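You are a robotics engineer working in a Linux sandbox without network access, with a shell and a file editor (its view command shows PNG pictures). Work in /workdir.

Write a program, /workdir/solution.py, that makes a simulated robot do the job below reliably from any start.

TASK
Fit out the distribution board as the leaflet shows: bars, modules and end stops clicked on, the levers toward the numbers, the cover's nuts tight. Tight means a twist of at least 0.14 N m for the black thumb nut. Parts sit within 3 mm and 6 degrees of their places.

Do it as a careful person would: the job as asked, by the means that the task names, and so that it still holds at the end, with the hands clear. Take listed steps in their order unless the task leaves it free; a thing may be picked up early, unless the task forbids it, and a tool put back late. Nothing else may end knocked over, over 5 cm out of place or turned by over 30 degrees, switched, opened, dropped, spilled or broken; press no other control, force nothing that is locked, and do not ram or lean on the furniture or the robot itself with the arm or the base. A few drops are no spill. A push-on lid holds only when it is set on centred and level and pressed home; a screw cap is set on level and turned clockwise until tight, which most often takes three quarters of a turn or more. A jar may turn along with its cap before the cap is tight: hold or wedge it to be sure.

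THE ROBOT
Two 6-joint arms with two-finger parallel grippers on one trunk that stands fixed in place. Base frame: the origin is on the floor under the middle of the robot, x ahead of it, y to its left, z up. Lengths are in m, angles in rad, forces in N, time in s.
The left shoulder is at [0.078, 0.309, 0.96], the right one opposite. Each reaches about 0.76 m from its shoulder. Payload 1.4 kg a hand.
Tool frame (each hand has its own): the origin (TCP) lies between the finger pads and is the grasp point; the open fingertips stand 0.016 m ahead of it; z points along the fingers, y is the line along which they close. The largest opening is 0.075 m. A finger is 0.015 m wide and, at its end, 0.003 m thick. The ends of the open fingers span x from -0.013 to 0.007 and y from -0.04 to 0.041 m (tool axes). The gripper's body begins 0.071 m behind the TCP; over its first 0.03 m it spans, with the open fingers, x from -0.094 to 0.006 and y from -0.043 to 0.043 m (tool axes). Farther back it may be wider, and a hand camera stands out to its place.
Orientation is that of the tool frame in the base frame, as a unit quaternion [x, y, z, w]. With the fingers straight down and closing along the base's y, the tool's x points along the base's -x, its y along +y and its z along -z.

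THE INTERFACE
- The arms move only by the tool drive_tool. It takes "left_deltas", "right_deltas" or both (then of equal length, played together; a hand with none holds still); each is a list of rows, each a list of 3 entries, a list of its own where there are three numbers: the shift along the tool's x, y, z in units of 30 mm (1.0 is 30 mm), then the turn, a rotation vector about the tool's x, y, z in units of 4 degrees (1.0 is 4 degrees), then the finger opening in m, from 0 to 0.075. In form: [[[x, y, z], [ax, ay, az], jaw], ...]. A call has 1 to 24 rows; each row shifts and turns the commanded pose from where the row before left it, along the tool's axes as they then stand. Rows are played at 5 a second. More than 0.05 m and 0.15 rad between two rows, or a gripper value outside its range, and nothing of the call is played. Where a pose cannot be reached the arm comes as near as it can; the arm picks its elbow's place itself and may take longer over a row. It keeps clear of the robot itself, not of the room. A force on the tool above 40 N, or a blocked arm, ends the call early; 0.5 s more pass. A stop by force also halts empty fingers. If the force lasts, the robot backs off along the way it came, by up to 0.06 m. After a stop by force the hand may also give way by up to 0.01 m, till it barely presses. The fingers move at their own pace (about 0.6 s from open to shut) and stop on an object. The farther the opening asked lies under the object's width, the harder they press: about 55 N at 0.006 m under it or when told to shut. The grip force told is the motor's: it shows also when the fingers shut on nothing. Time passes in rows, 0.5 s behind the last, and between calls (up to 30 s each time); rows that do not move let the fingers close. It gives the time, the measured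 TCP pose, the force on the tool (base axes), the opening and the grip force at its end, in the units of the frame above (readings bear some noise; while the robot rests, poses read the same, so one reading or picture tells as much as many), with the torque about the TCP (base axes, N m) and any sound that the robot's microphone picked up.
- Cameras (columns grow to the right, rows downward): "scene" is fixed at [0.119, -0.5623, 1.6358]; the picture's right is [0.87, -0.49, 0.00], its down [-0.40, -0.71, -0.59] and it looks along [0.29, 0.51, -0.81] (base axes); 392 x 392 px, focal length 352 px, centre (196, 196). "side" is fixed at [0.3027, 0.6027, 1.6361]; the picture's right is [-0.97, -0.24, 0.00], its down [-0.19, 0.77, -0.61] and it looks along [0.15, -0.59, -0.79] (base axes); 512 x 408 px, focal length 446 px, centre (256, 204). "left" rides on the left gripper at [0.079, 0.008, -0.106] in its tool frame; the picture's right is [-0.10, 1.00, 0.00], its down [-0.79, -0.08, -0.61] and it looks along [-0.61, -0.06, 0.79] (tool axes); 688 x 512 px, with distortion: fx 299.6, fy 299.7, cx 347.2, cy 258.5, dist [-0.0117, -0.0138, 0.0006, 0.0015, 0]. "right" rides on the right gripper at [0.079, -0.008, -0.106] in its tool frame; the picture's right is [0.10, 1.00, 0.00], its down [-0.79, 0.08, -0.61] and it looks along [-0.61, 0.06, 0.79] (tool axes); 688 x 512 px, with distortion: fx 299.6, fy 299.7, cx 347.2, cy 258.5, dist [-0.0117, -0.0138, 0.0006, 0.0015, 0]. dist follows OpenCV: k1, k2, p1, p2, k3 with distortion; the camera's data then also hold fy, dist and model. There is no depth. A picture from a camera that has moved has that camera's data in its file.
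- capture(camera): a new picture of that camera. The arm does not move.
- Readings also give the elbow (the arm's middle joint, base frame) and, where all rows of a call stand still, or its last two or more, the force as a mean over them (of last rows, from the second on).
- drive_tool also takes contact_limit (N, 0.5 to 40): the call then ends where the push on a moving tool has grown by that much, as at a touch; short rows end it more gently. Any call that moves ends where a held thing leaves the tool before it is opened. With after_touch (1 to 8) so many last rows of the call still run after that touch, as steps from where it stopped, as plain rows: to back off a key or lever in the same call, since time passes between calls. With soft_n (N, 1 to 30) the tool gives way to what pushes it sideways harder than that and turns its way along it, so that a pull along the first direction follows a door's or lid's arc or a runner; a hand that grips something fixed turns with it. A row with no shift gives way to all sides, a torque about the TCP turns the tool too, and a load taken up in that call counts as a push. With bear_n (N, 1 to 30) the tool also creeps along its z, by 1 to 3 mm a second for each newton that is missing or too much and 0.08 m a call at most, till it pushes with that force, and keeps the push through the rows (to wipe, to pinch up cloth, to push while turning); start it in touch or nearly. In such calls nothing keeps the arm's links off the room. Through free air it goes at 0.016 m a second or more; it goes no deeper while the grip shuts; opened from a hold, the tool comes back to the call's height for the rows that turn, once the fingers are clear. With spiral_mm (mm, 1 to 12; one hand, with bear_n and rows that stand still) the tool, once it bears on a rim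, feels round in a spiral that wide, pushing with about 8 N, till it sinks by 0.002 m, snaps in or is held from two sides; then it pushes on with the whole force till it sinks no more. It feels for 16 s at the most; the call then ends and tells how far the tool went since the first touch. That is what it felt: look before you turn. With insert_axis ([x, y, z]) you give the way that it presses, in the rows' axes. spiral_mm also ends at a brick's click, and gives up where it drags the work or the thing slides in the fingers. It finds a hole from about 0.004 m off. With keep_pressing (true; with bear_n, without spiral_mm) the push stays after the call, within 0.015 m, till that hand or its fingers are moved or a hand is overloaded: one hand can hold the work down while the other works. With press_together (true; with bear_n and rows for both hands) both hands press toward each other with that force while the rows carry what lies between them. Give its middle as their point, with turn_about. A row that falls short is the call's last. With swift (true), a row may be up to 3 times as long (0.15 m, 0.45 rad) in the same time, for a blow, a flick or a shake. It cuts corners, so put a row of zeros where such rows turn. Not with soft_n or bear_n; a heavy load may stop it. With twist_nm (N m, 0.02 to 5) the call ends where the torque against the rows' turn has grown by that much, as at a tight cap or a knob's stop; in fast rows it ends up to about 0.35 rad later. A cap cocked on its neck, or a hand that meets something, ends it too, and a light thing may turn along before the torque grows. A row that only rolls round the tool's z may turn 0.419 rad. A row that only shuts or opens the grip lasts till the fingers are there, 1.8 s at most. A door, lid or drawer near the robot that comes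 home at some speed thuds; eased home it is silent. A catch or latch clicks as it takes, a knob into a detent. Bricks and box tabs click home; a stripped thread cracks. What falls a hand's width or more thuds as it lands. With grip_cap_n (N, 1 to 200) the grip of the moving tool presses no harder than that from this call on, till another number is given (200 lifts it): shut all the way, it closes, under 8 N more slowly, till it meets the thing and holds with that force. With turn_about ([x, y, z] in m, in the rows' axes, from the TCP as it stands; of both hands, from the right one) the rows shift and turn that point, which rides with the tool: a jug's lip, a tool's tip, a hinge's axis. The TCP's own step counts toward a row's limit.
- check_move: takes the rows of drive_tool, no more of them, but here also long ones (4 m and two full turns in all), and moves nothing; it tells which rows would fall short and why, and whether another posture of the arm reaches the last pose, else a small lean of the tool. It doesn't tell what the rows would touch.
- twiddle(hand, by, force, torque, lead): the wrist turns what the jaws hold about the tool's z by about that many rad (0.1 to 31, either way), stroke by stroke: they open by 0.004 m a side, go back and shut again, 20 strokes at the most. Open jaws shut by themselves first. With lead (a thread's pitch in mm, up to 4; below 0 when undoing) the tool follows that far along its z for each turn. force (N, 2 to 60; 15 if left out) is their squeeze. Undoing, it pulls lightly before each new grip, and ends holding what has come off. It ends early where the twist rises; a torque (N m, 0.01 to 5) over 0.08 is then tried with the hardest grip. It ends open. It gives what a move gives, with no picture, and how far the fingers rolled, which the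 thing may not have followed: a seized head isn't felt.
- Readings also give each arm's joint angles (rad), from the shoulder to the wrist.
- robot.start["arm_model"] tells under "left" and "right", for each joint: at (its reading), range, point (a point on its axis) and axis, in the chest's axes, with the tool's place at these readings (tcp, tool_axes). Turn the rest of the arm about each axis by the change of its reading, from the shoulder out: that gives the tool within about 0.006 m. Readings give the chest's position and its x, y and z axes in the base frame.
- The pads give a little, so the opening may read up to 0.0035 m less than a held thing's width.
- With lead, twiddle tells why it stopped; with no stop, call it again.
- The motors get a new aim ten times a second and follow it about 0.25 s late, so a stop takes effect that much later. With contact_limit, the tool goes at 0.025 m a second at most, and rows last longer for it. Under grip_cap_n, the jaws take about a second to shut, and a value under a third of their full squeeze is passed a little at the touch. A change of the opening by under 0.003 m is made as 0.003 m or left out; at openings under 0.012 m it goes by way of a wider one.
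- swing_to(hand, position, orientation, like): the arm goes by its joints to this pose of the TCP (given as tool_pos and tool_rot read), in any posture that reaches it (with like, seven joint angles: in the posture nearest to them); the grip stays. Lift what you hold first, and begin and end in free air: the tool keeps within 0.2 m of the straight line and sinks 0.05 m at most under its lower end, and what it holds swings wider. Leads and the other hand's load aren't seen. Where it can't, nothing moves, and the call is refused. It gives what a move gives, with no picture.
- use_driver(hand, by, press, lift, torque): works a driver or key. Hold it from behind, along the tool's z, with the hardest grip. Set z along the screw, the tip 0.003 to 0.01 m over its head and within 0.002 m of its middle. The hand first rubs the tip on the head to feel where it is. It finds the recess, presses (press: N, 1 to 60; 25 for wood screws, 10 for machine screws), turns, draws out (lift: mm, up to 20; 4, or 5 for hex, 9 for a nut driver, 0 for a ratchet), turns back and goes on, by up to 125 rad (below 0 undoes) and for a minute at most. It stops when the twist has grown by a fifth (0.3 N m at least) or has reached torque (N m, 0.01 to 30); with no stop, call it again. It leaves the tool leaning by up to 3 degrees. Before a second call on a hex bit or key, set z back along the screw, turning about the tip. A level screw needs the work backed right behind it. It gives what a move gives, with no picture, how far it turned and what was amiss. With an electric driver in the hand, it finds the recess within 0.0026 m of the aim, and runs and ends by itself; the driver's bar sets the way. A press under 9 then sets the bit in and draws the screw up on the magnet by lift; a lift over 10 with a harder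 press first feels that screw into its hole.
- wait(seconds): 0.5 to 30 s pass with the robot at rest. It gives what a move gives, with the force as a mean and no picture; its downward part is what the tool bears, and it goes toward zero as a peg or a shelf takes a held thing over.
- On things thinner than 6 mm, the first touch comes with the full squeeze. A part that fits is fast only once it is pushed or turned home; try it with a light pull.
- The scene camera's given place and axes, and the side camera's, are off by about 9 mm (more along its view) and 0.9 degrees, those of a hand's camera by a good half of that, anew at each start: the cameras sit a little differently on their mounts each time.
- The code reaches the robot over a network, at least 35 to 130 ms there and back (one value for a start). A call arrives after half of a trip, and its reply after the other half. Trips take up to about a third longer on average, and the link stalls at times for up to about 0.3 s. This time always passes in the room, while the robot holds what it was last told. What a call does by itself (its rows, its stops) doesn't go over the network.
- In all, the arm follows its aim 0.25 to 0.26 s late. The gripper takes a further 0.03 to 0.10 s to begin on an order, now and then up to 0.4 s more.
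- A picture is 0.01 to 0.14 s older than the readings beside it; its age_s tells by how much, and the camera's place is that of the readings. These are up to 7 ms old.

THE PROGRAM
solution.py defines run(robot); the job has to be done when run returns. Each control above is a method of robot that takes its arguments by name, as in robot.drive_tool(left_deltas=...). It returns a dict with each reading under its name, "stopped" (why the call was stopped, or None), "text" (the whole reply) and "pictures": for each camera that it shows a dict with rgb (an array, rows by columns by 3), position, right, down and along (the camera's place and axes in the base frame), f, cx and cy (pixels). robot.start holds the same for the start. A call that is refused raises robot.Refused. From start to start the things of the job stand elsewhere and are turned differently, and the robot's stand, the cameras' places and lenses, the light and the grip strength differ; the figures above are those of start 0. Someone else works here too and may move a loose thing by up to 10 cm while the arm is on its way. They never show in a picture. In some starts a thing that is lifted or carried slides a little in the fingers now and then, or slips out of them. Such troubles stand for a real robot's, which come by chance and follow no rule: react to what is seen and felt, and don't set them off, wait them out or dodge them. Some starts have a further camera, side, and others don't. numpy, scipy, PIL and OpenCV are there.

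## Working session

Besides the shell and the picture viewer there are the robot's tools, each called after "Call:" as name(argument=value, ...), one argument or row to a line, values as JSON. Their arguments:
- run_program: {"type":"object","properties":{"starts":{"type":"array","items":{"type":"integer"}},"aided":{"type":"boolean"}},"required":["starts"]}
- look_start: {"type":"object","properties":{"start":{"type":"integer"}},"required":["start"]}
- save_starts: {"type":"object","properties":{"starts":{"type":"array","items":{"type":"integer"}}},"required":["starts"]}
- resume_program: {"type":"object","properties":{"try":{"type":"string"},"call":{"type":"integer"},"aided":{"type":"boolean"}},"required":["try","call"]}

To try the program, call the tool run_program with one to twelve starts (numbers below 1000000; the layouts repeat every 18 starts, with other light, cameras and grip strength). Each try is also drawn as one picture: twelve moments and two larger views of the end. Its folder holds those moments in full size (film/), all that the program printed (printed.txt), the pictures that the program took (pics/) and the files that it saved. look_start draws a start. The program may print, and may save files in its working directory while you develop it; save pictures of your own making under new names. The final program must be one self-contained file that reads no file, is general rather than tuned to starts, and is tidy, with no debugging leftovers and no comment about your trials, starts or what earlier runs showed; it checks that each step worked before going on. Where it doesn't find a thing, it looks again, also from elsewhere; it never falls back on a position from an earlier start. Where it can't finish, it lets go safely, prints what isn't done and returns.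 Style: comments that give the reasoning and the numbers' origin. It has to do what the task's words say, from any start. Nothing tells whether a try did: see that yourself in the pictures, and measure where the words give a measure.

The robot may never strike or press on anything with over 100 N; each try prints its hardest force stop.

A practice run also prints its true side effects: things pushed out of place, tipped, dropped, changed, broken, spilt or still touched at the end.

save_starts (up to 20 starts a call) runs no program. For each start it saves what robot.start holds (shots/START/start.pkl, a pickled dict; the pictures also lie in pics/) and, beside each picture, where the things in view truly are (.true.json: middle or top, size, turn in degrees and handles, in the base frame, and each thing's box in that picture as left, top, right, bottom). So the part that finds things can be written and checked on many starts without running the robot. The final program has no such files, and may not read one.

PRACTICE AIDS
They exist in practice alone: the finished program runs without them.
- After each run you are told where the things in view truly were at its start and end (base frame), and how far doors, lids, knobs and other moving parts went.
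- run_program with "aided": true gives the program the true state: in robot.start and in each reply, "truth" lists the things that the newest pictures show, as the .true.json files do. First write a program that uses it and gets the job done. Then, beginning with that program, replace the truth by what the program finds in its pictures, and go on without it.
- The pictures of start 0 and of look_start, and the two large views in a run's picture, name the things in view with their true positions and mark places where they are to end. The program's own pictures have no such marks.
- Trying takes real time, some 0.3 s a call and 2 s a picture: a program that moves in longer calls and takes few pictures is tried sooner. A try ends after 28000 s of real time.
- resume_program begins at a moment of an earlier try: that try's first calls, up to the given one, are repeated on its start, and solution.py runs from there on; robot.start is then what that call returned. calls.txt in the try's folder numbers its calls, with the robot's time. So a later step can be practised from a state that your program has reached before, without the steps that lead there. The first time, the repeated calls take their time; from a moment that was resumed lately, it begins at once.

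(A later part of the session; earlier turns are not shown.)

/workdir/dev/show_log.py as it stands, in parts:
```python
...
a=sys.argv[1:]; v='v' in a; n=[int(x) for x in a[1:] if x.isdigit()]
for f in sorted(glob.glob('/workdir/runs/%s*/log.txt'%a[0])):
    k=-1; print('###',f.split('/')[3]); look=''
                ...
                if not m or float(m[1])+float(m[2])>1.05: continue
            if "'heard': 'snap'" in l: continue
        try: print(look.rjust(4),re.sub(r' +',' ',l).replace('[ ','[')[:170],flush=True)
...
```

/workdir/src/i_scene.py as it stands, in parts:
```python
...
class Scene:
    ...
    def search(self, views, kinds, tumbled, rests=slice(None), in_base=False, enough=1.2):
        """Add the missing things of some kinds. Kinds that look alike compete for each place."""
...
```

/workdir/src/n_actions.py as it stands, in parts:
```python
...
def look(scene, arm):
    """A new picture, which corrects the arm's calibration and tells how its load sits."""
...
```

View /workdir/tmp/a.png

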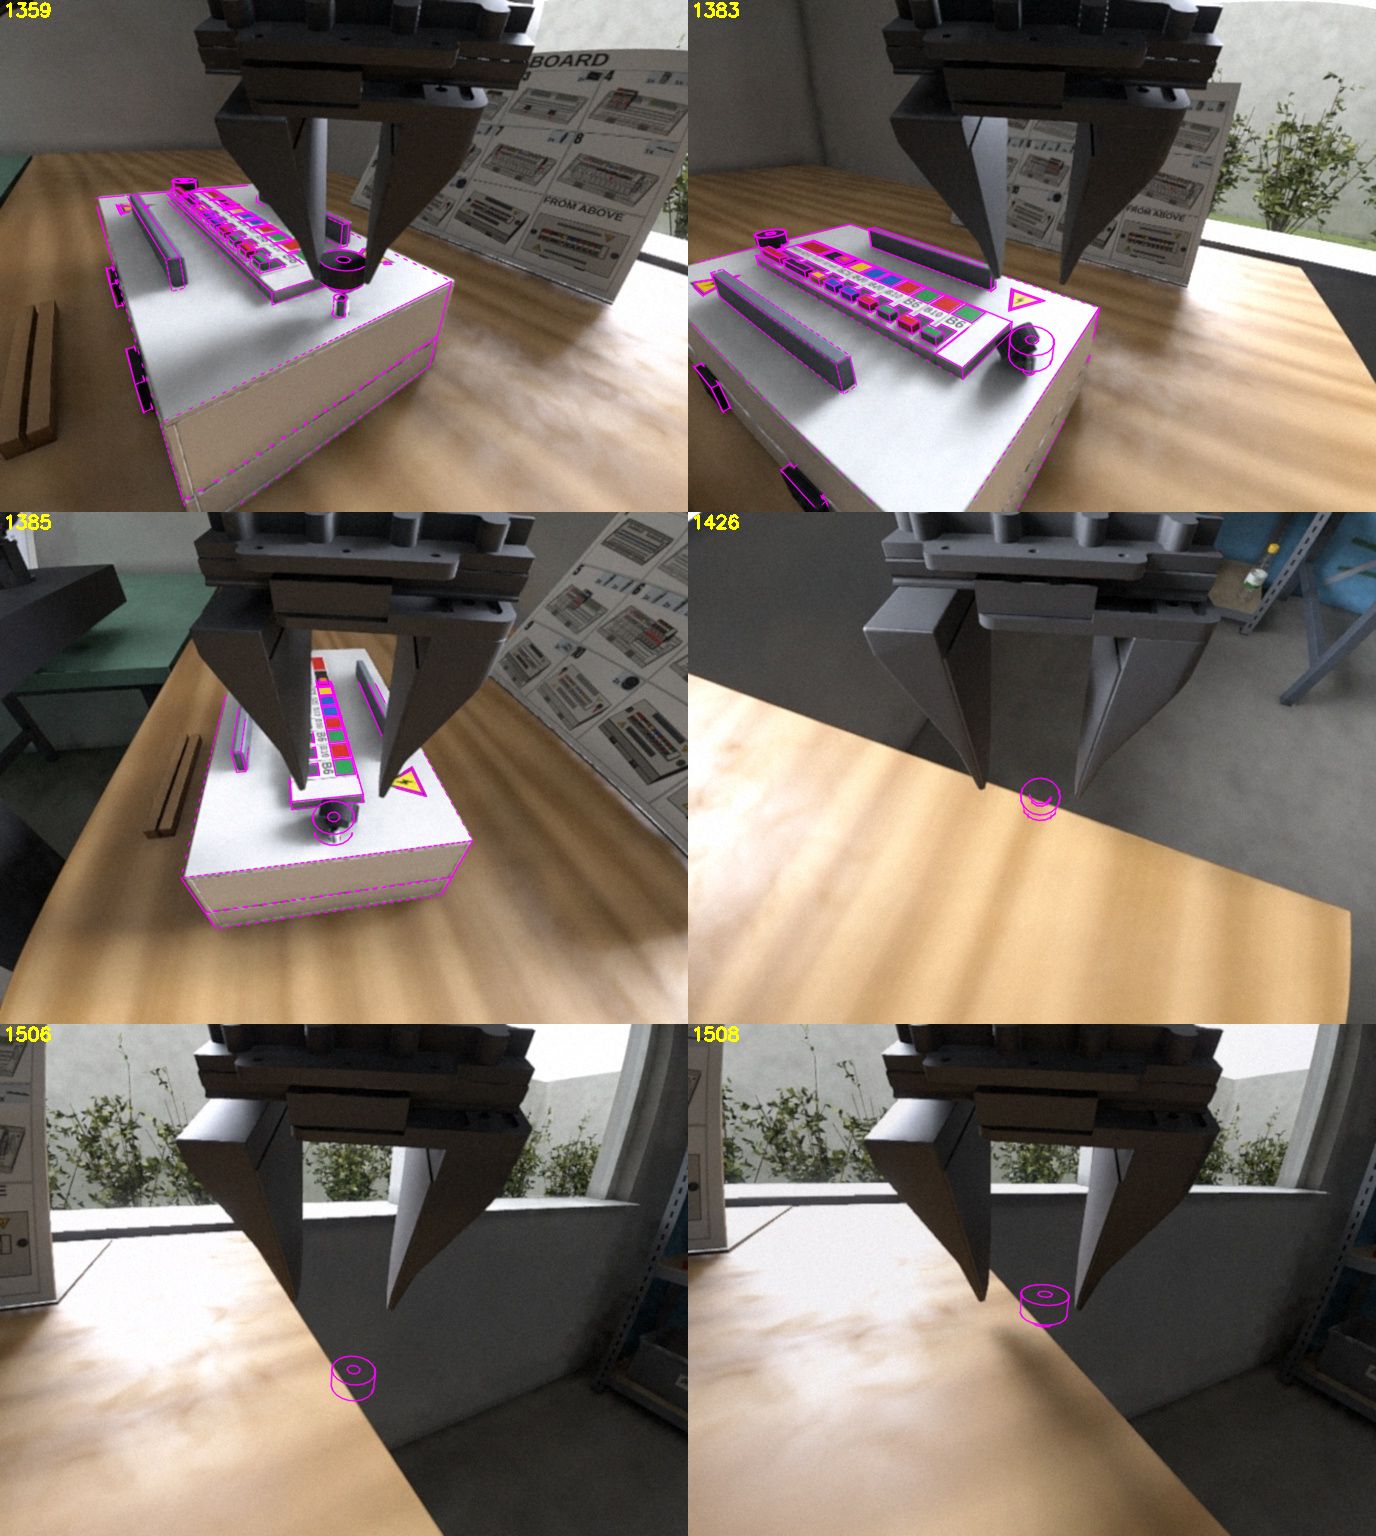

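```bash
cd /workdir; cat > tmp/ctx.py <<'E'
"""python tmp/ctx.py RUNPREFIX 'regex' before after"""
import sys,glob,re
for f in sorted(glob.glob('runs/%s*/log.txt'%sys.argv[1])):
    L=[]; look=''
    for l in open(f):
        l=l.rstrip()
        if l.startswith('   [look'): look=l.split()[1]; continue
        if l.startswith(('STATE','   anchor')) or "'heard': 'snap'" in l or re.match(r'  [a-z]',l) and not l.startswith('  missing') and 'PROPPED' not in l and float(l.split()[-1])>1.4: continue
        L.append(look.rjust(4)+' '+re.sub(r' +',' ',l).replace('[ ','[')[:135])
    last=-1
    for i,l in enumerate(L):
        if re.search(sys.argv[2],l):
            a=max(i-int(sys.argv[3]),last+1)
            if a>last+1 or last<0: print('###',f.split('/')[1])
            last=i+int(sys.argv[4]); print('\n'.join(L[a:last+1]))
E
python tmp/ctx.py 052 'not where it was' 4 0 | grep -v -E "SURVEY|missing \[\]" | cut -c1-125 | head -150
```

```text
### 052_start120
 230  locate cable entry edges 0.84/95 colours 0.87 shown 1.00 [-2.358 3.195 -0.625] [0.039 0.12 0.764]
 237  locate cable entry edges 0.17/111 colours 0.79 shown 1.00 [11.037 17.668 0.254] [-0.004 0. 20.2 ]
 237  locate cable entry edges 0.12/115 colours 0.49 shown 0.92 [1.362 5.448 -0.059] [0.017 -0.007 -0.517]
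 237  locate cable entry edges 0.17/111 colours 0.79 shown 1.00 [11.037 17.668 0.254] [-0.004 0. 20.2 ]
 237 cable entry: the cable entry is not where it was
### 052_start120
 260  settle 3 [0.758 -0.335 0.901] miss 0.9 room 0.57 [12.2 -1.2 -0.9]
 267  locate cable entry edges 0.30/84 colours 0.58 shown 0.89 [16.101 7.82 0.021] [0.004 -0.002 1.277]
 267  locate cable entry edges 0.11/109 colours 0.21 shown 0.66 [2.868 1.172 0.045] [0.005 -0.006 -1.263]
 267  locate cable entry edges 0.30/84 colours 0.58 shown 0.89 [16.101 7.82 0.021] [0.004 -0.002 1.277]
 267 cable entry: the cable entry is not where it was
### 052_start121
 178 ===== 3 cable entry
 178 PLAN cable entry piR50/14 fiR50/14 1.5 t=282 call 178 cpu 93
 181  locate cable entry edges 0.06/99 colours 0.33 shown 1.00 [0.3 0.055 0.026] [-0. -0.003 -0.335]
 181  locate cable entry edges 0.17/89 colours 0.35 shown 1.00 [-15.819 -6.294 -0.036] [-0.003 0.013 -6.174]
 181 cable entry: the cable entry is not where it was
### 052_start121
 604 ===== 13 blank module
 604 PLAN blank module piR67/46 seR30/46 piR50/45 fiR40/45 3.1 t=921 call 604 cpu 198
 606  locate blank module edges 0.15/130 colours 0.55 shown 0.75 [0.906 -1.791 1.39 ] [0.022 -0.05 0.012]
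 606  locate blank module edges 0.16/110 colours 0.57 shown 0.75 [-5.696 -0.48 -1.147] [-0.039 0.024 16.858]
 606 blank module: the blank module is not where it was
### 052_start121
 976 ===== 19 thumb nut
 976 PLAN thumb nut piR10/22 fiR10/22 0.1 t=1626 call 976 cpu 295
 979  locate thumb nut edges 0.03/74 colours 0.00 shown 1.00 [-0.009 0.116 -0.001] [0. -0. -0.005]
 979  locate thumb nut edges 0.06/77 colours 0.00 shown 1.00 [8.773 -4.981 0.01 ] [-0.002 0.001 -0.441]
 979 thumb nut: the thumb nut is not where it was
### 052_start122
 543 PLAN green breaker seR60/45 piR20/45 fiR20/45 2.9 t=837 call 543 cpu 188
 543  held green breaker edges 0.43/0 colours 0.10 shown 1.00 [-0.9 -0.1 -0.2][-0.4 -0.6 0.5] wide 0.40 [-2.9 0.6 2.4][-2.7 6
 550  locate green breaker edges 0.68/180 colours 0.22 shown 0.89 [-0.998 -2.095 0.748] [-0.002 -0.063 0.079]
 550  locate green breaker edges 0.68/180 colours 0.22 shown 0.89 [-1.006 -2.093 0.753] [0.002 -0.062 0.074]
 550 green breaker: the green breaker is not where it was
### 052_start122
 908  rests [0. 0. 0.] [0. 0. 0.] 0.80
 908 PLAN busbar piR14/6~10 fiR10/6 1.7 t=1391 call 908 cpu 287
 910  locate busbar edges 0.32/246 colours 0.67 shown 0.96 [0.698 0.865 -1.439] [1.341 10.334 -1.27 ]
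 910  locate busbar edges 0.24/147 colours 0.36 shown 0.66 [10.351 8.819 -2.45 ] [-15.354 -1.488 4.053]
 910 busbar: the busbar is not where it was
### 052_start124
 535 PLAN end stop piR40/35 ofR70/35 taL17/48 seL10/48 piL20/48 fiL20/48 5.5 t=810 call 535 cpu 151
 539  locate end stop edges 0.89/97 colours 0.80 shown 1.00 [2.053 0.482 -4.53 ] [-0.253 0.484 0.211]
 541  locate end stop edges 0.06/112 colours 0.20 shown 1.00 [-0.035 0.611 0.045] [-0.011 0.006 0.197]
 541  locate end stop edges 0.08/98 colours 0.29 shown 1.00 [10.942 1.573 0.044] [-0.002 0.006 -2.582]
 541 end stop: the end stop is not where it was
### 052_start124
 569 PLAN end stop piR40/35 ofR70/35 taL17/48 seL10/48 piL20/48 fiL20/48 6.4 t=887 call 569 cpu 174
 571  locate end stop edges 0.90/126 colours 0.75 shown 1.00 [4.363 4.871 0.338] [-0.037 0.038 0.623]
 573  locate end stop edges 0.06/113 colours 0.31 shown 1.00 [0.927 -0.202 0.098] [-0.003 0.012 -0.025]
 573  locate end stop edges 0.18/113 colours 0.47 shown 1.00 [19.461 9.011 0.122] [0.002 0.007 -13.756]
 573 end stop: the end stop is not where it was
### 052_start124
 601  locate end stop edges 0.90/127 colours 0.83 shown 0.89 [-5.824 -5.998 -0.422] [-0.047 -0.002 -0.428]
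 601 PLAN end stop piR40/35 ofR70/35 taL17/48 seL10/48 piL20/48 fiL20/48 7.1 t=959 call 601 cpu 197
 603  locate end stop edges 0.08/127 colours 0.39 shown 1.00 [1.21 -0.506 0.088] [0.004 -0. 0.219]
 603  locate end stop edges 0.22/104 colours 0.55 shown 1.00 [-22.483 -9.728 -0.309] [0.03 0.043 1.087]
 603 end stop: the end stop is not where it was
### 052_start124
 634  locate end stop edges 0.90/115 colours 0.83 shown 1.00 [-6.009 -3.489 -0.458] [-0.035 0.028 -0.46 ]
 634 PLAN end stop piR40/35 ofR70/35 taL17/48 seL10/48 piL30/48 fiL30/48 9.0 t=1032 call 634 cpu 221
 636  locate end stop edges 0.19/105 colours 0.53 shown 1.00 [-3.583 5.529 -0.6 ] [0.008 0.013 0.937]
 636  locate end stop edges 0.33/105 colours 0.62 shown 1.00 [-15.166 -5.562 -0.339] [0.055 0.007 1.777]
 636 end stop: the end stop is not where it was
### 052_start126
 566  locate end stop edges 0.81/101 colours 0.67 shown 1.00 [-2.016 1.411 -0.048] [-0.002 0.017 0.111]
 566 PLAN end stop piL50/48 fiL50/48 1.7 t=845 call 566 cpu 163
 570  locate end stop edges 0.73/129 colours 0.07 shown 1.00 [0.268 -2.348 -0.011] [0.009 0.001 0.8 ]
 570  locate end stop edges 0.74/132 colours 0.07 shown 1.00 [0.274 -2.374 -0.02 ] [0.014 0.001 0.727]
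 570 end stop: the end stop is not where it was
### 052_start126
 570 PLAN end stop piL50/48 fiL50/48 2.5 t=886 call 592 cpu 176
 595  locate end stop edges 0.76/132 colours 0.11 shown 1.00 [0.377 -2.077 0.102] [-0.006 0.018 -0.006]
 595  locate end stop edges 0.76/132 colours 0.11 shown 1.00 [0.397 -2.119 0.086] [0.003 0.019 -0.021]
 595 end stop: the end stop is not where it was
### 052_start127
  84  settle 3 [1.345 0.717 0.291] miss 1.5 room 0.34 [-5.7 0.5 0.4]
  91  locate cable entry edges 0.04/100 colours 0.00 shown 1.00 [-9.497 3.261 -0.082] [0. 0.009 6.442]
  91  locate cable entry edges 0.01/97 colours 0.00 shown 0.97 [0.235 0.089 0.022] [0.001 -0.003 0.103]
  91  locate cable entry edges 0.04/100 colours 0.00 shown 1.00 [-9.497 3.261 -0.082] [0. 0.009 6.442]
  91 cable entry: the cable entry is not where it was
### 052_start127
 249  locate cable entry edges 0.55/96 colours 0.85 shown 0.90 [0.239 0.388 0.049] [0.001 0.023 -1.863]
 254  locate cable entry edges 0.01/23 colours 0.00 shown 0.56 [-0.912 0.552 0. ] [-0. 0. -0.359]
 254  locate cable entry edges 0.05/84 colours 0.00 shown 0.56 [-1.885 0.067 0.008] [0. 0.001 -0.859]
 254  locate cable entry edges 0.01/23 colours 0.00 shown 0.56 [-0.912 0.552 0. ] [-0. 0. -0.359]
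 254 cable entry: the cable entry is not where it was
### 052_start128
 729 PLAN end stop piL42/48 ofL79/48 taR86/10 seR10/10 piL30/48 fiL30/48 5.8 t=1241 call 759 cpu 308
 761  locate end stop edges 0.22/112 colours 0.70 shown 0.92 [1.926 -1.453 0.233] [7.836 -1.861 7.974]
 761  locate end stop edges 0.34/139 colours 0.37 shown 1.00 [-5.205 16.965 16.29 ] [-5.227 -8.509 -3.991]
 761 end stop: the end stop is not where it was
### 052_start128
 761 PLAN end stop piL31/48~5 ofL77/48 taR62/10 seR40/10 piL20/48 fiL20/48 6.4 t=1304 call 782 cpu 337
 784  locate end stop edges 0.31/74 colours 0.65 shown 0.99 [2.965 -0.921 2.654] [3.388 -1.033 1.422]
 784  locate end stop edges 0.47/161 colours 0.68 shown 1.00 [6.939 -2.836 12.463] [9.269 6.682 7.704]
 784 end stop: the end stop is not where it was
### 052_start128
 784 PLAN end stop piL49/35~-10 ofL68/35 taR52/48 seR40/48 piL30/48 fiL30/48 8.0 t=1366 call 805 cpu 360
 807  locate end stop edges 0.33/127 colours 0.60 shown 0.93 [-4.801 -7.08 1.562] [11.078 -10.324 5.434]
 807  locate end stop edges 0.19/101 colours 0.54 shown 0.80 [5.781 -1.902 -1.59 ] [25.386 -32.932 7.953]
 807 end stop: the end stop is not where it was
### 052_start131
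  63  rests [-0.01 -0.136 4.619] [1.962 0.218 -0.306] 1.45
  63 PLAN blue bar piL30/12~-10 fiL30/12 1.9 t=108 call 63 cpu 64
  66  locate blue bar edges 0.33/135 colours 0.65 shown 1.00 [2.885 2.316 0.121] [-3.932 -3.527 5.327]
  66  locate blue bar edges 0.31/132 colours 0.42 shown 1.00 [7.783 1.412 0.463] [6.976 -15.581 1.195]
  66 blue bar: the blue bar is not where it was
### 052_start131
 185  settle 3 [2.43 -1.108 2.272] miss 2.8 room 0.54 [8. -0.5 -2.3]
 192  locate cable entry edges 0.28/139 colours 0.72 shown 1.00 [5.188 34.742 0.049] [0.015 -0.006 4.963]
 192  locate cable entry edges 0.10/129 colours 0.13 shown 0.94 [0.749 3.064 -0.077] [-0.002 -0.005 1.231]
 192  locate cable entry edges 0.28/139 colours 0.72 shown 1.00 [5.188 34.742 0.049] [0.015 -0.006 4.963]
 192 cable entry: the cable entry is not where it was
### 052_start131
 224  settle 3 [0.682 -1.109 0.894] miss 1.3 room 0.54 [0.5 0.2 0.7]
 231  locate cable entry edges 0.36/103 colours 0.61 shown 1.00 [-0.795 20.974 0.107] [-0. -0.002 -0.615]
 231  locate cable entry edges 0.21/102 colours 0.37 shown 1.00 [-0.568 2.961 -0.084] [0.007 0.004 -1.392]
 231  locate cable entry edges 0.36/103 colours 0.61 shown 1.00 [-0.795 20.974 0.107] [-0. -0.002 -0.615]
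 231 cable entry: the cable entry is not where it was
### 052_start131
 254  locate cable entry edges 0.81/43 colours 0.83 shown 0.62 [-0.392 3.475 -0.509] [0.024 0.002 0.48 ]
 260  locate cable entry edges 0.14/122 colours 0.15 shown 1.00 [-2.36 10.697 -0.007] [0.002 0.001 8.413]
 260  locate cable entry edges 0.14/113 colours 0.07 shown 0.93 [-1.711 2.455 -0.095] [0.009 0.011 2.317]
 260  locate cable entry edges 0.14/122 colours 0.15 shown 1.00 [-2.36 10.697 -0.007] [0.002 0.001 8.413]
 260 cable entry: the cable entry is not where it was
### 052_start131
 293  settle 3 [1.147 -0.88 1.546] miss 1.5 room 0.53 [-2.1 0.8 -0.2]
 300  locate cable entry edges 0.02/74 colours 0.00 shown 0.62 [3.492 -14.235 0.045] [-0.003 -0.002 -0.802]
 300  locate cable entry edges 0.06/107 colours 0.00 shown 0.89 [1.418 2.102 -0.032] [0.005 -0.003 -1.301]
 300  locate cable entry edges 0.02/74 colours 0.00 shown 0.62 [3.492 -14.235 0.045] [-0.003 -0.002 -0.802]
 300 cable entry: the cable entry is not where it was
### 052_start131
 582 blue breaker: the fingers do not get round the blue breaker
 582 PLAN blue breaker piR20/18 seR20/18 piR50/45 fiR50/45 3.2 t=944 call 584 cpu 217
 586  locate blue breaker edges 0.36/205 colours 0.43 shown 1.00 [-0.111 -0.597 0.231] [-0.032 -0.041 -0.172]
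 586  locate blue breaker edges 0.36/205 colours 0.43 shown 1.00 [-0.11 -0.597 0.23 ] [-0.032 -0.042 -0.17 ]
 586 blue breaker: the blue breaker is not where it was
### 052_start131
1383  rests [0. 0. 0.] [0. 0. 0.] 0.70
1383 PLAN thumb nut piR10/22 fiR10/22 0.8 t=2174 call 1383 cpu 382
1385  locate thumb nut edges 0.33/81 colours 0.61 shown 1.00 [-2.02 3.286 1.305] [-19.792 0.156 -1.674]
1385  locate thumb nut edges 0.45/85 colours 0.65 shown 0.99 [3.513 7.123 -1.683] [-30.06 18.601 15.058]
1385 thumb nut: the thumb nut is not where it was
### 052_start131
1385 PLAN thumb nut piR10/22 ofR71/22 taL60/22 seL50/22 piR20/22 fiR20/22 4.2 t=2246 call 1424 cpu 399
1426  locate thumb nut edges 0.05/88 colours 0.62 shown 1.00 [-0.866 -2.509 0.05 ] [-0.006 0.002 -0.015]
1426  locate thumb nut edges 0.14/92 colours 0.95 shown 1.00 [-2.879 -11.355 0.017] [-0.003 0.001 1.365]
```

```bash
cd /workdir && ls && cp -r src backup/src_09_pre && wc -l src/*.py && cat src/g_arm.py
```

```text
backup
dev
final
lst.py
lst2.py
pics
runs
shots
solution.py
src
start0
tmp
up.py
   110 src/a_geom.py
   144 src/b_solids.py
   116 src/c_models.py
   310 src/d_vision.py
    91 src/e_kinematics.py
   113 src/f_calibration.py
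   247 src/g_arm.py
   190 src/h_things.py
   324 src/i_scene.py
    72 src/j_routes.py
    57 src/k_grasps.py
   370 src/l_plan.py
    13 src/m_seats.py
   425 src/n_actions.py
   195 src/o_job.py
  2777 total


# ---------------------------------------------------------------------------
# Moving an arm
# ---------------------------------------------------------------------------
ROW_SHIFT, ROW_TURN, ROWS_PER_CALL = 0.045, 0.135, 24  # a tenth under the limits of a row
WIDE_OPEN = 0.075
STIFFNESS = np.array([80.0, 80, 80, 10, 10, 10])  # N m/rad; fits the force readings against command minus angle


class Trouble(Exception):
    """A step did not go as planned; the caller looks again and retries."""


def camera_pose(picture):
    U, _, V = np.linalg.svd(np.column_stack([picture["right"], picture["down"], picture["along"]]))
    return pose(picture["position"], U @ V)


class Lag:
    """How far the joints stop short of their commands, learnt at each move by a Kalman filter.

    The lag is a bias from the weight (6), friction against the way each joint turns (6), and a wander of the
    commanded point by about a millimetre that fades within some rows (3).
    """

    WANDER = 1.3 * MM
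    USUAL = np.array([0, -5, 0, 0, 0, 0, 2.5, 15.5, 9, 9, 7, 5, 0, 0, 0]) * 1e-3
    SPREAD = np.concatenate([np.array([1.5, 5, 5, 4, 2, 2]) * 1e-3, 0.3 * USUAL[6:12], [WANDER] * 3])

    def __init__(self, side):
        self.side = side
        self.x = self.USUAL.copy()
        self.P = np.diag(self.SPREAD ** 2)

    def effects(self, q, way):
        J = jacobian(self.side, q)
        return np.hstack([np.eye(6), np.diag(way), np.linalg.solve(J.T @ J + 1e-4 * np.eye(6), J.T)[:, :3]])

    def command(self, q, step):
        """The command that ends a step at q. A joint that hardly turns is left in the middle of its friction."""
        return q + self.effects(q, np.clip(step / 2e-3, -1, 1)) @ self.x

    def fade(self, rows, travel):
        keep = 0.9 ** (rows + 1)
        self.x[12:] *= keep
        self.P[12:] *= keep
        self.P[:, 12:] *= keep
        self.P[12:, 12:] += np.eye(3) * (1 - keep ** 2) * self.WANDER ** 2
        self.P[:6, :6] += np.diag(np.array([1, 25, 25, 16, 4, 1]) * 1e-6 * (0.01 + min(travel, 1.0)))

    def learn(self, q, command, step, last_step):
        """Only joints that turned, or that stick beyond their friction, tell anything; a brisk stop tells less."""
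        off = command - self.command(q, np.zeros(6))
        use = (step * np.sign(off) > 2.5e-3) | (np.abs(off) > self.x[6:12])
        H = self.effects(q, np.sign(off))[use]
        S = H @ self.P @ H.T + np.diag(2e-3 ** 2 + (0.15 * last_step[use]) ** 2)
        miss = (command - q)[use] - H @ self.x
        if miss @ np.linalg.solve(S, miss) < 60:  # else something was in the way
            gain = self.P @ H.T @ np.linalg.inv(S)
            self.x = np.clip(self.x + gain @ miss, self.USUAL - 3 * self.SPREAD, self.USUAL + 3 * self.SPREAD)
            self.P -= gain @ H @ self.P


class Arm:
    def __init__(self, robot, name, calibration):
        self.robot, self.name, self.calibration = robot, name, calibration
        self.side = 1 if name == "left" else -1
        self.held, self.grip = None, None  # the thing in the hand, and its pose in the tool frame
        self.first_grip, self.grip_doubt = None, 0.0  # that pose as first known, and within how many mm or degrees
        self.holding, self.closed = 0.0, 0.0  # its width, and the reading when the jaws had shut on it
        self.read(robot.start)
        self.mount = inv(forward(self.side, self.q)) @ camera_pose(robot.start["pictures"][name])
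        self.aim = forward(self.side, self.q)  # the commanded pose, which the rows start from
        self.jaw = WIDE_OPEN
        self.command = self.q.copy()
        self.adrift = False  # the commanded pose is only guessed
        self.lag = Lag(self.side)
        self.other = None
        self.clicked = False  # the last sound from a clip was its taking, not its letting go

    def read(self, reply):
        """The joint angles are told to about 1 mrad and the TCP to 0.1 mm: use both."""
        T = pose(reply[self.name + "_tool_pos"], Rotation.from_quat(reply[self.name + "_tool_rot"]).as_matrix())
        q = np.delete(reply[self.name + "_joint angles"], 2)
        weight = np.array([10.0, 10, 10, 1, 1, 1])
        J = jacobian(self.side, q) * weight[:, None]
        miss = twist_between(forward(self.side, q), T) * weight
        self.q = q + np.linalg.solve(J.T @ J + 0.3 * np.eye(6), J.T @ miss)
        self.width = reply[self.name + "_gripper_width"]
        self.force = np.array(reply[self.name + "_contact_force"])
        self.torque = np.array(reply[self.name + "_ft_torque"])
        self.carry()

    def tool(self):
        return self.calibration.tool(self.side, self.q)

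    def carry(self):
        if self.held:
            self.held.T = self.tool() @ self.grip

    def has_lost(self):
        return self.held is not None and self.width < self.closed - 2.5 * MM

    def lose_track(self):
        """A stop, or a routine of the robot's own, has moved the commanded pose to about where the tool is."""
        self.command, self.aim, self.adrift = self.q, forward(self.side, self.q), True

    def regain_track(self):
        """Rows are relative, but a swing sets the commanded pose outright. If it is refused, a later one will do."""
        T = forward(self.side, self.command)
        with contextlib.suppress(self.robot.Refused):
            self.read(self.robot.swing_to(hand=self.name, position=T[:3, 3].tolist(), like=np.insert(self.q, 2, 0).tolist(),
                                          orientation=Rotation.from_matrix(T[:3, :3]).as_quat().tolist()))
            self.aim, self.adrift = T, False

    def bodies(self, T=None, jaw=None):
        """The hand, the forearm and what is held, with the tool at T."""
        T = self.tool() if T is None else T
        held = [Body(self.held.shape, T @ self.grip)] if self.held else []
        return hand_at(self.side, T, self.width if jaw is None else jaw) + links_at(self.side, T) + held

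    def set_jaw(self, opening, **options):
        self.jaw = min(opening, WIDE_OPEN)
        self.lag.fade(1, 0)
        return play({self: [self.command]}, **options)

    def rows(self, commands, jaw):
        rows = []
        for q in commands:
            T = forward(self.side, q)
            step = inv(self.aim) @ T
            rows.append([(step[:3, 3] / 0.03).tolist(), (rotvec(step[:3, :3]) / (4 * DEG)).tolist(), float(jaw)])
            self.aim, self.command = T, q
        return rows

    def lead(self, path):
        """Commands that make the joints themselves follow a path of angles."""
        return [self.lag.command(q, q - before) for before, q in zip([self.q] + path, path)]

    def follow(self, path, free=True, **options):
        """Go along a path. Only a move that ends in free air tells the lag."""
        before = self.q
        self.lag.fade(len(path) - 1, np.abs(path[-1] - before).max())
        reply = play({self: self.lead(path)}, **options)
        if free and not self.adrift:
            self.lag.learn(self.q, self.command, self.q - before, path[-1] - ([before] + path)[-2])
        return reply

    def push(self, q, force, point):
        """How much farther than q to command each joint so that a point of the tool, held up, pushes with this force."""
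        q = q + self.calibration.zeros(self.side)
        return jacobian(self.side, q).T @ np.concatenate([force, cross(forward(self.side, q)[:3, :3] @ point, force)]) / STIFFNESS

    def motors(self, T):
        q, room = self.calibration.motors(self.side, T)
        if room < 0.005:
            raise Trouble("the %s arm cannot reach there" % self.name)
        return q

    def line(self, T, step, start=None):
        """Joint angles along the straight line from where the tool is to the pose T, a step (m) apart."""
        start = self.tool() if start is None else start
        way = twist_between(start, T)
        count = max(1, math.ceil(max(norm(way[:3]), 0.2 * norm(way[3:])) / step))
        return [self.motors(blend(start, T, (k + 1) / count)) for k in range(count)]

    def nudge(self, T, point, height=0.3):
        """Joint angles a small step nearer to T. The place of one point of the tool counts most, and the sticky
        second and fifth joints are spared where the others can do it with a slight tilt."""
        tool = self.tool()
        J = jacobian(self.side, self.q + self.calibration.zeros(self.side))
        J[:3] -= skew(tool[:3, :3] @ point) @ J[3:]
        want = np.concatenate([apply(T, point) - apply(tool, point), twist_between(tool, T)[3:]])
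        weight = np.array([1, 1, height, 0.05, 0.05, 0.05]) ** 2
        step = np.linalg.solve(J.T * weight @ J + np.diag([0, 0.15, 0.02, 0, 0.045, 0]) ** 2, J.T * weight @ want)
        return self.q + step * (1, 1, 0.75, 0.8, 1, 1)  # the third and fourth overshoot when they break loose

    def settle(self, T, tolerance, point=PAD, tries=5, height=0.3):
        """Nudge until a point of the tool is within the tolerance of its goal; a miss in height counts only in part."""
        miss = np.inf
        for attempt in range(tries + 1):
            tool, before = self.tool(), miss
            miss = max(norm((apply(T, point) - apply(tool, point)) * (1, 1, height)), 0.04 * norm(twist_between(tool, T)[3:]))
            if DEBUG and (attempt == tries and miss > tolerance or DEBUG > 1): print('   settle', attempt, (apply(tool, point) - apply(T, point)) / MM, 'miss %.1f' % (miss / MM), 'room %.2f' % self.calibration.motors(self.side, T)[1], self.force)
            if miss < tolerance or attempt == tries or min(miss, before) > 6 * MM and attempt:  # the last: it is blocked
                return miss
            self.follow(self.line(T, 5 * MM) if miss > 4 * MM else [self.nudge(T, point, height)])

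    def within_limits(self, commands):
        """The commands with further ones between them where a step would be too long for a row."""
        result, last, T = [], self.command, self.aim
        for q in commands:
            q = np.clip(q, np.maximum(LOWEST, (-9, -9, FOREARM_BEND + 0.03, -9, -9, -9)) + 0.005, HIGHEST - 0.005)
            count = 1
            while True:
                between = last + np.outer(np.arange(1, count + 1) / count, q - last)
                stack = [T] + list(forward(self.side, between))
                steps = np.array([twist_between(a, b) for a, b in zip(stack, stack[1:])])
                if np.linalg.norm(steps[:, :3], axis=1).max() < ROW_SHIFT and np.linalg.norm(steps[:, 3:], axis=1).max() < ROW_TURN:
                    break
                count += 1
            result += list(between)
            last, T = q, stack[-1]
        return result

    def picture(self):
        return self.robot.capture(camera=self.name)["pictures"][self.name]


def play(commands, **options):
    """Send lists of joint commands, one for each row, to one arm or both at once; gives the last reply.

    A stop is a trouble unless the options ask for one.
    """
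    commands = {arm: arm.within_limits(qs) for arm, qs in commands.items()}
    length, first = max(len(qs) for qs in commands.values()), next(iter(commands))
    calls = -(-length // ROWS_PER_CALL)
    for k in range(calls):
        part = range(k * length // calls, (k + 1) * length // calls)
        rows = {arm.name + "_deltas": arm.rows([qs[min(i, len(qs) - 1)] for i in part], arm.jaw)
                for arm, qs in commands.items()}
        if DEBUG: q_before = {arm: arm.q for arm in commands}
        try:
            reply = first.robot.drive_tool(**rows, **options)
        except first.robot.Refused as reason:
            for arm in commands:
                arm.lose_track()
            raise Trouble("a move was refused: %s" % reason) from None
        first.read(reply)
        first.other.read(reply)
        if DEBUG: record_move(commands, part, q_before, reply)
        for sound in re.findall("snap|pop", reply.get("heard") or ""):
            first.clicked = sound == "snap"
        short = [arm for arm in commands if any(key.startswith(arm.name) and "out of reach" in key for key in reply)]
        for arm in commands if reply["stopped"] else short:
            arm.lose_track()
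        for arm in commands:
            if arm.has_lost():
                raise Trouble("the %s has slipped from the %s hand" % (arm.held.kind.name, arm.name))
        if short:
            raise Trouble("the %s arm fell short" % short[0].name)
        if reply["stopped"] and not options:
            raise Trouble("the %s arm was stopped: %s" % (first.name, reply["stopped"]))
        if reply["stopped"]:
            break
    return reply
```

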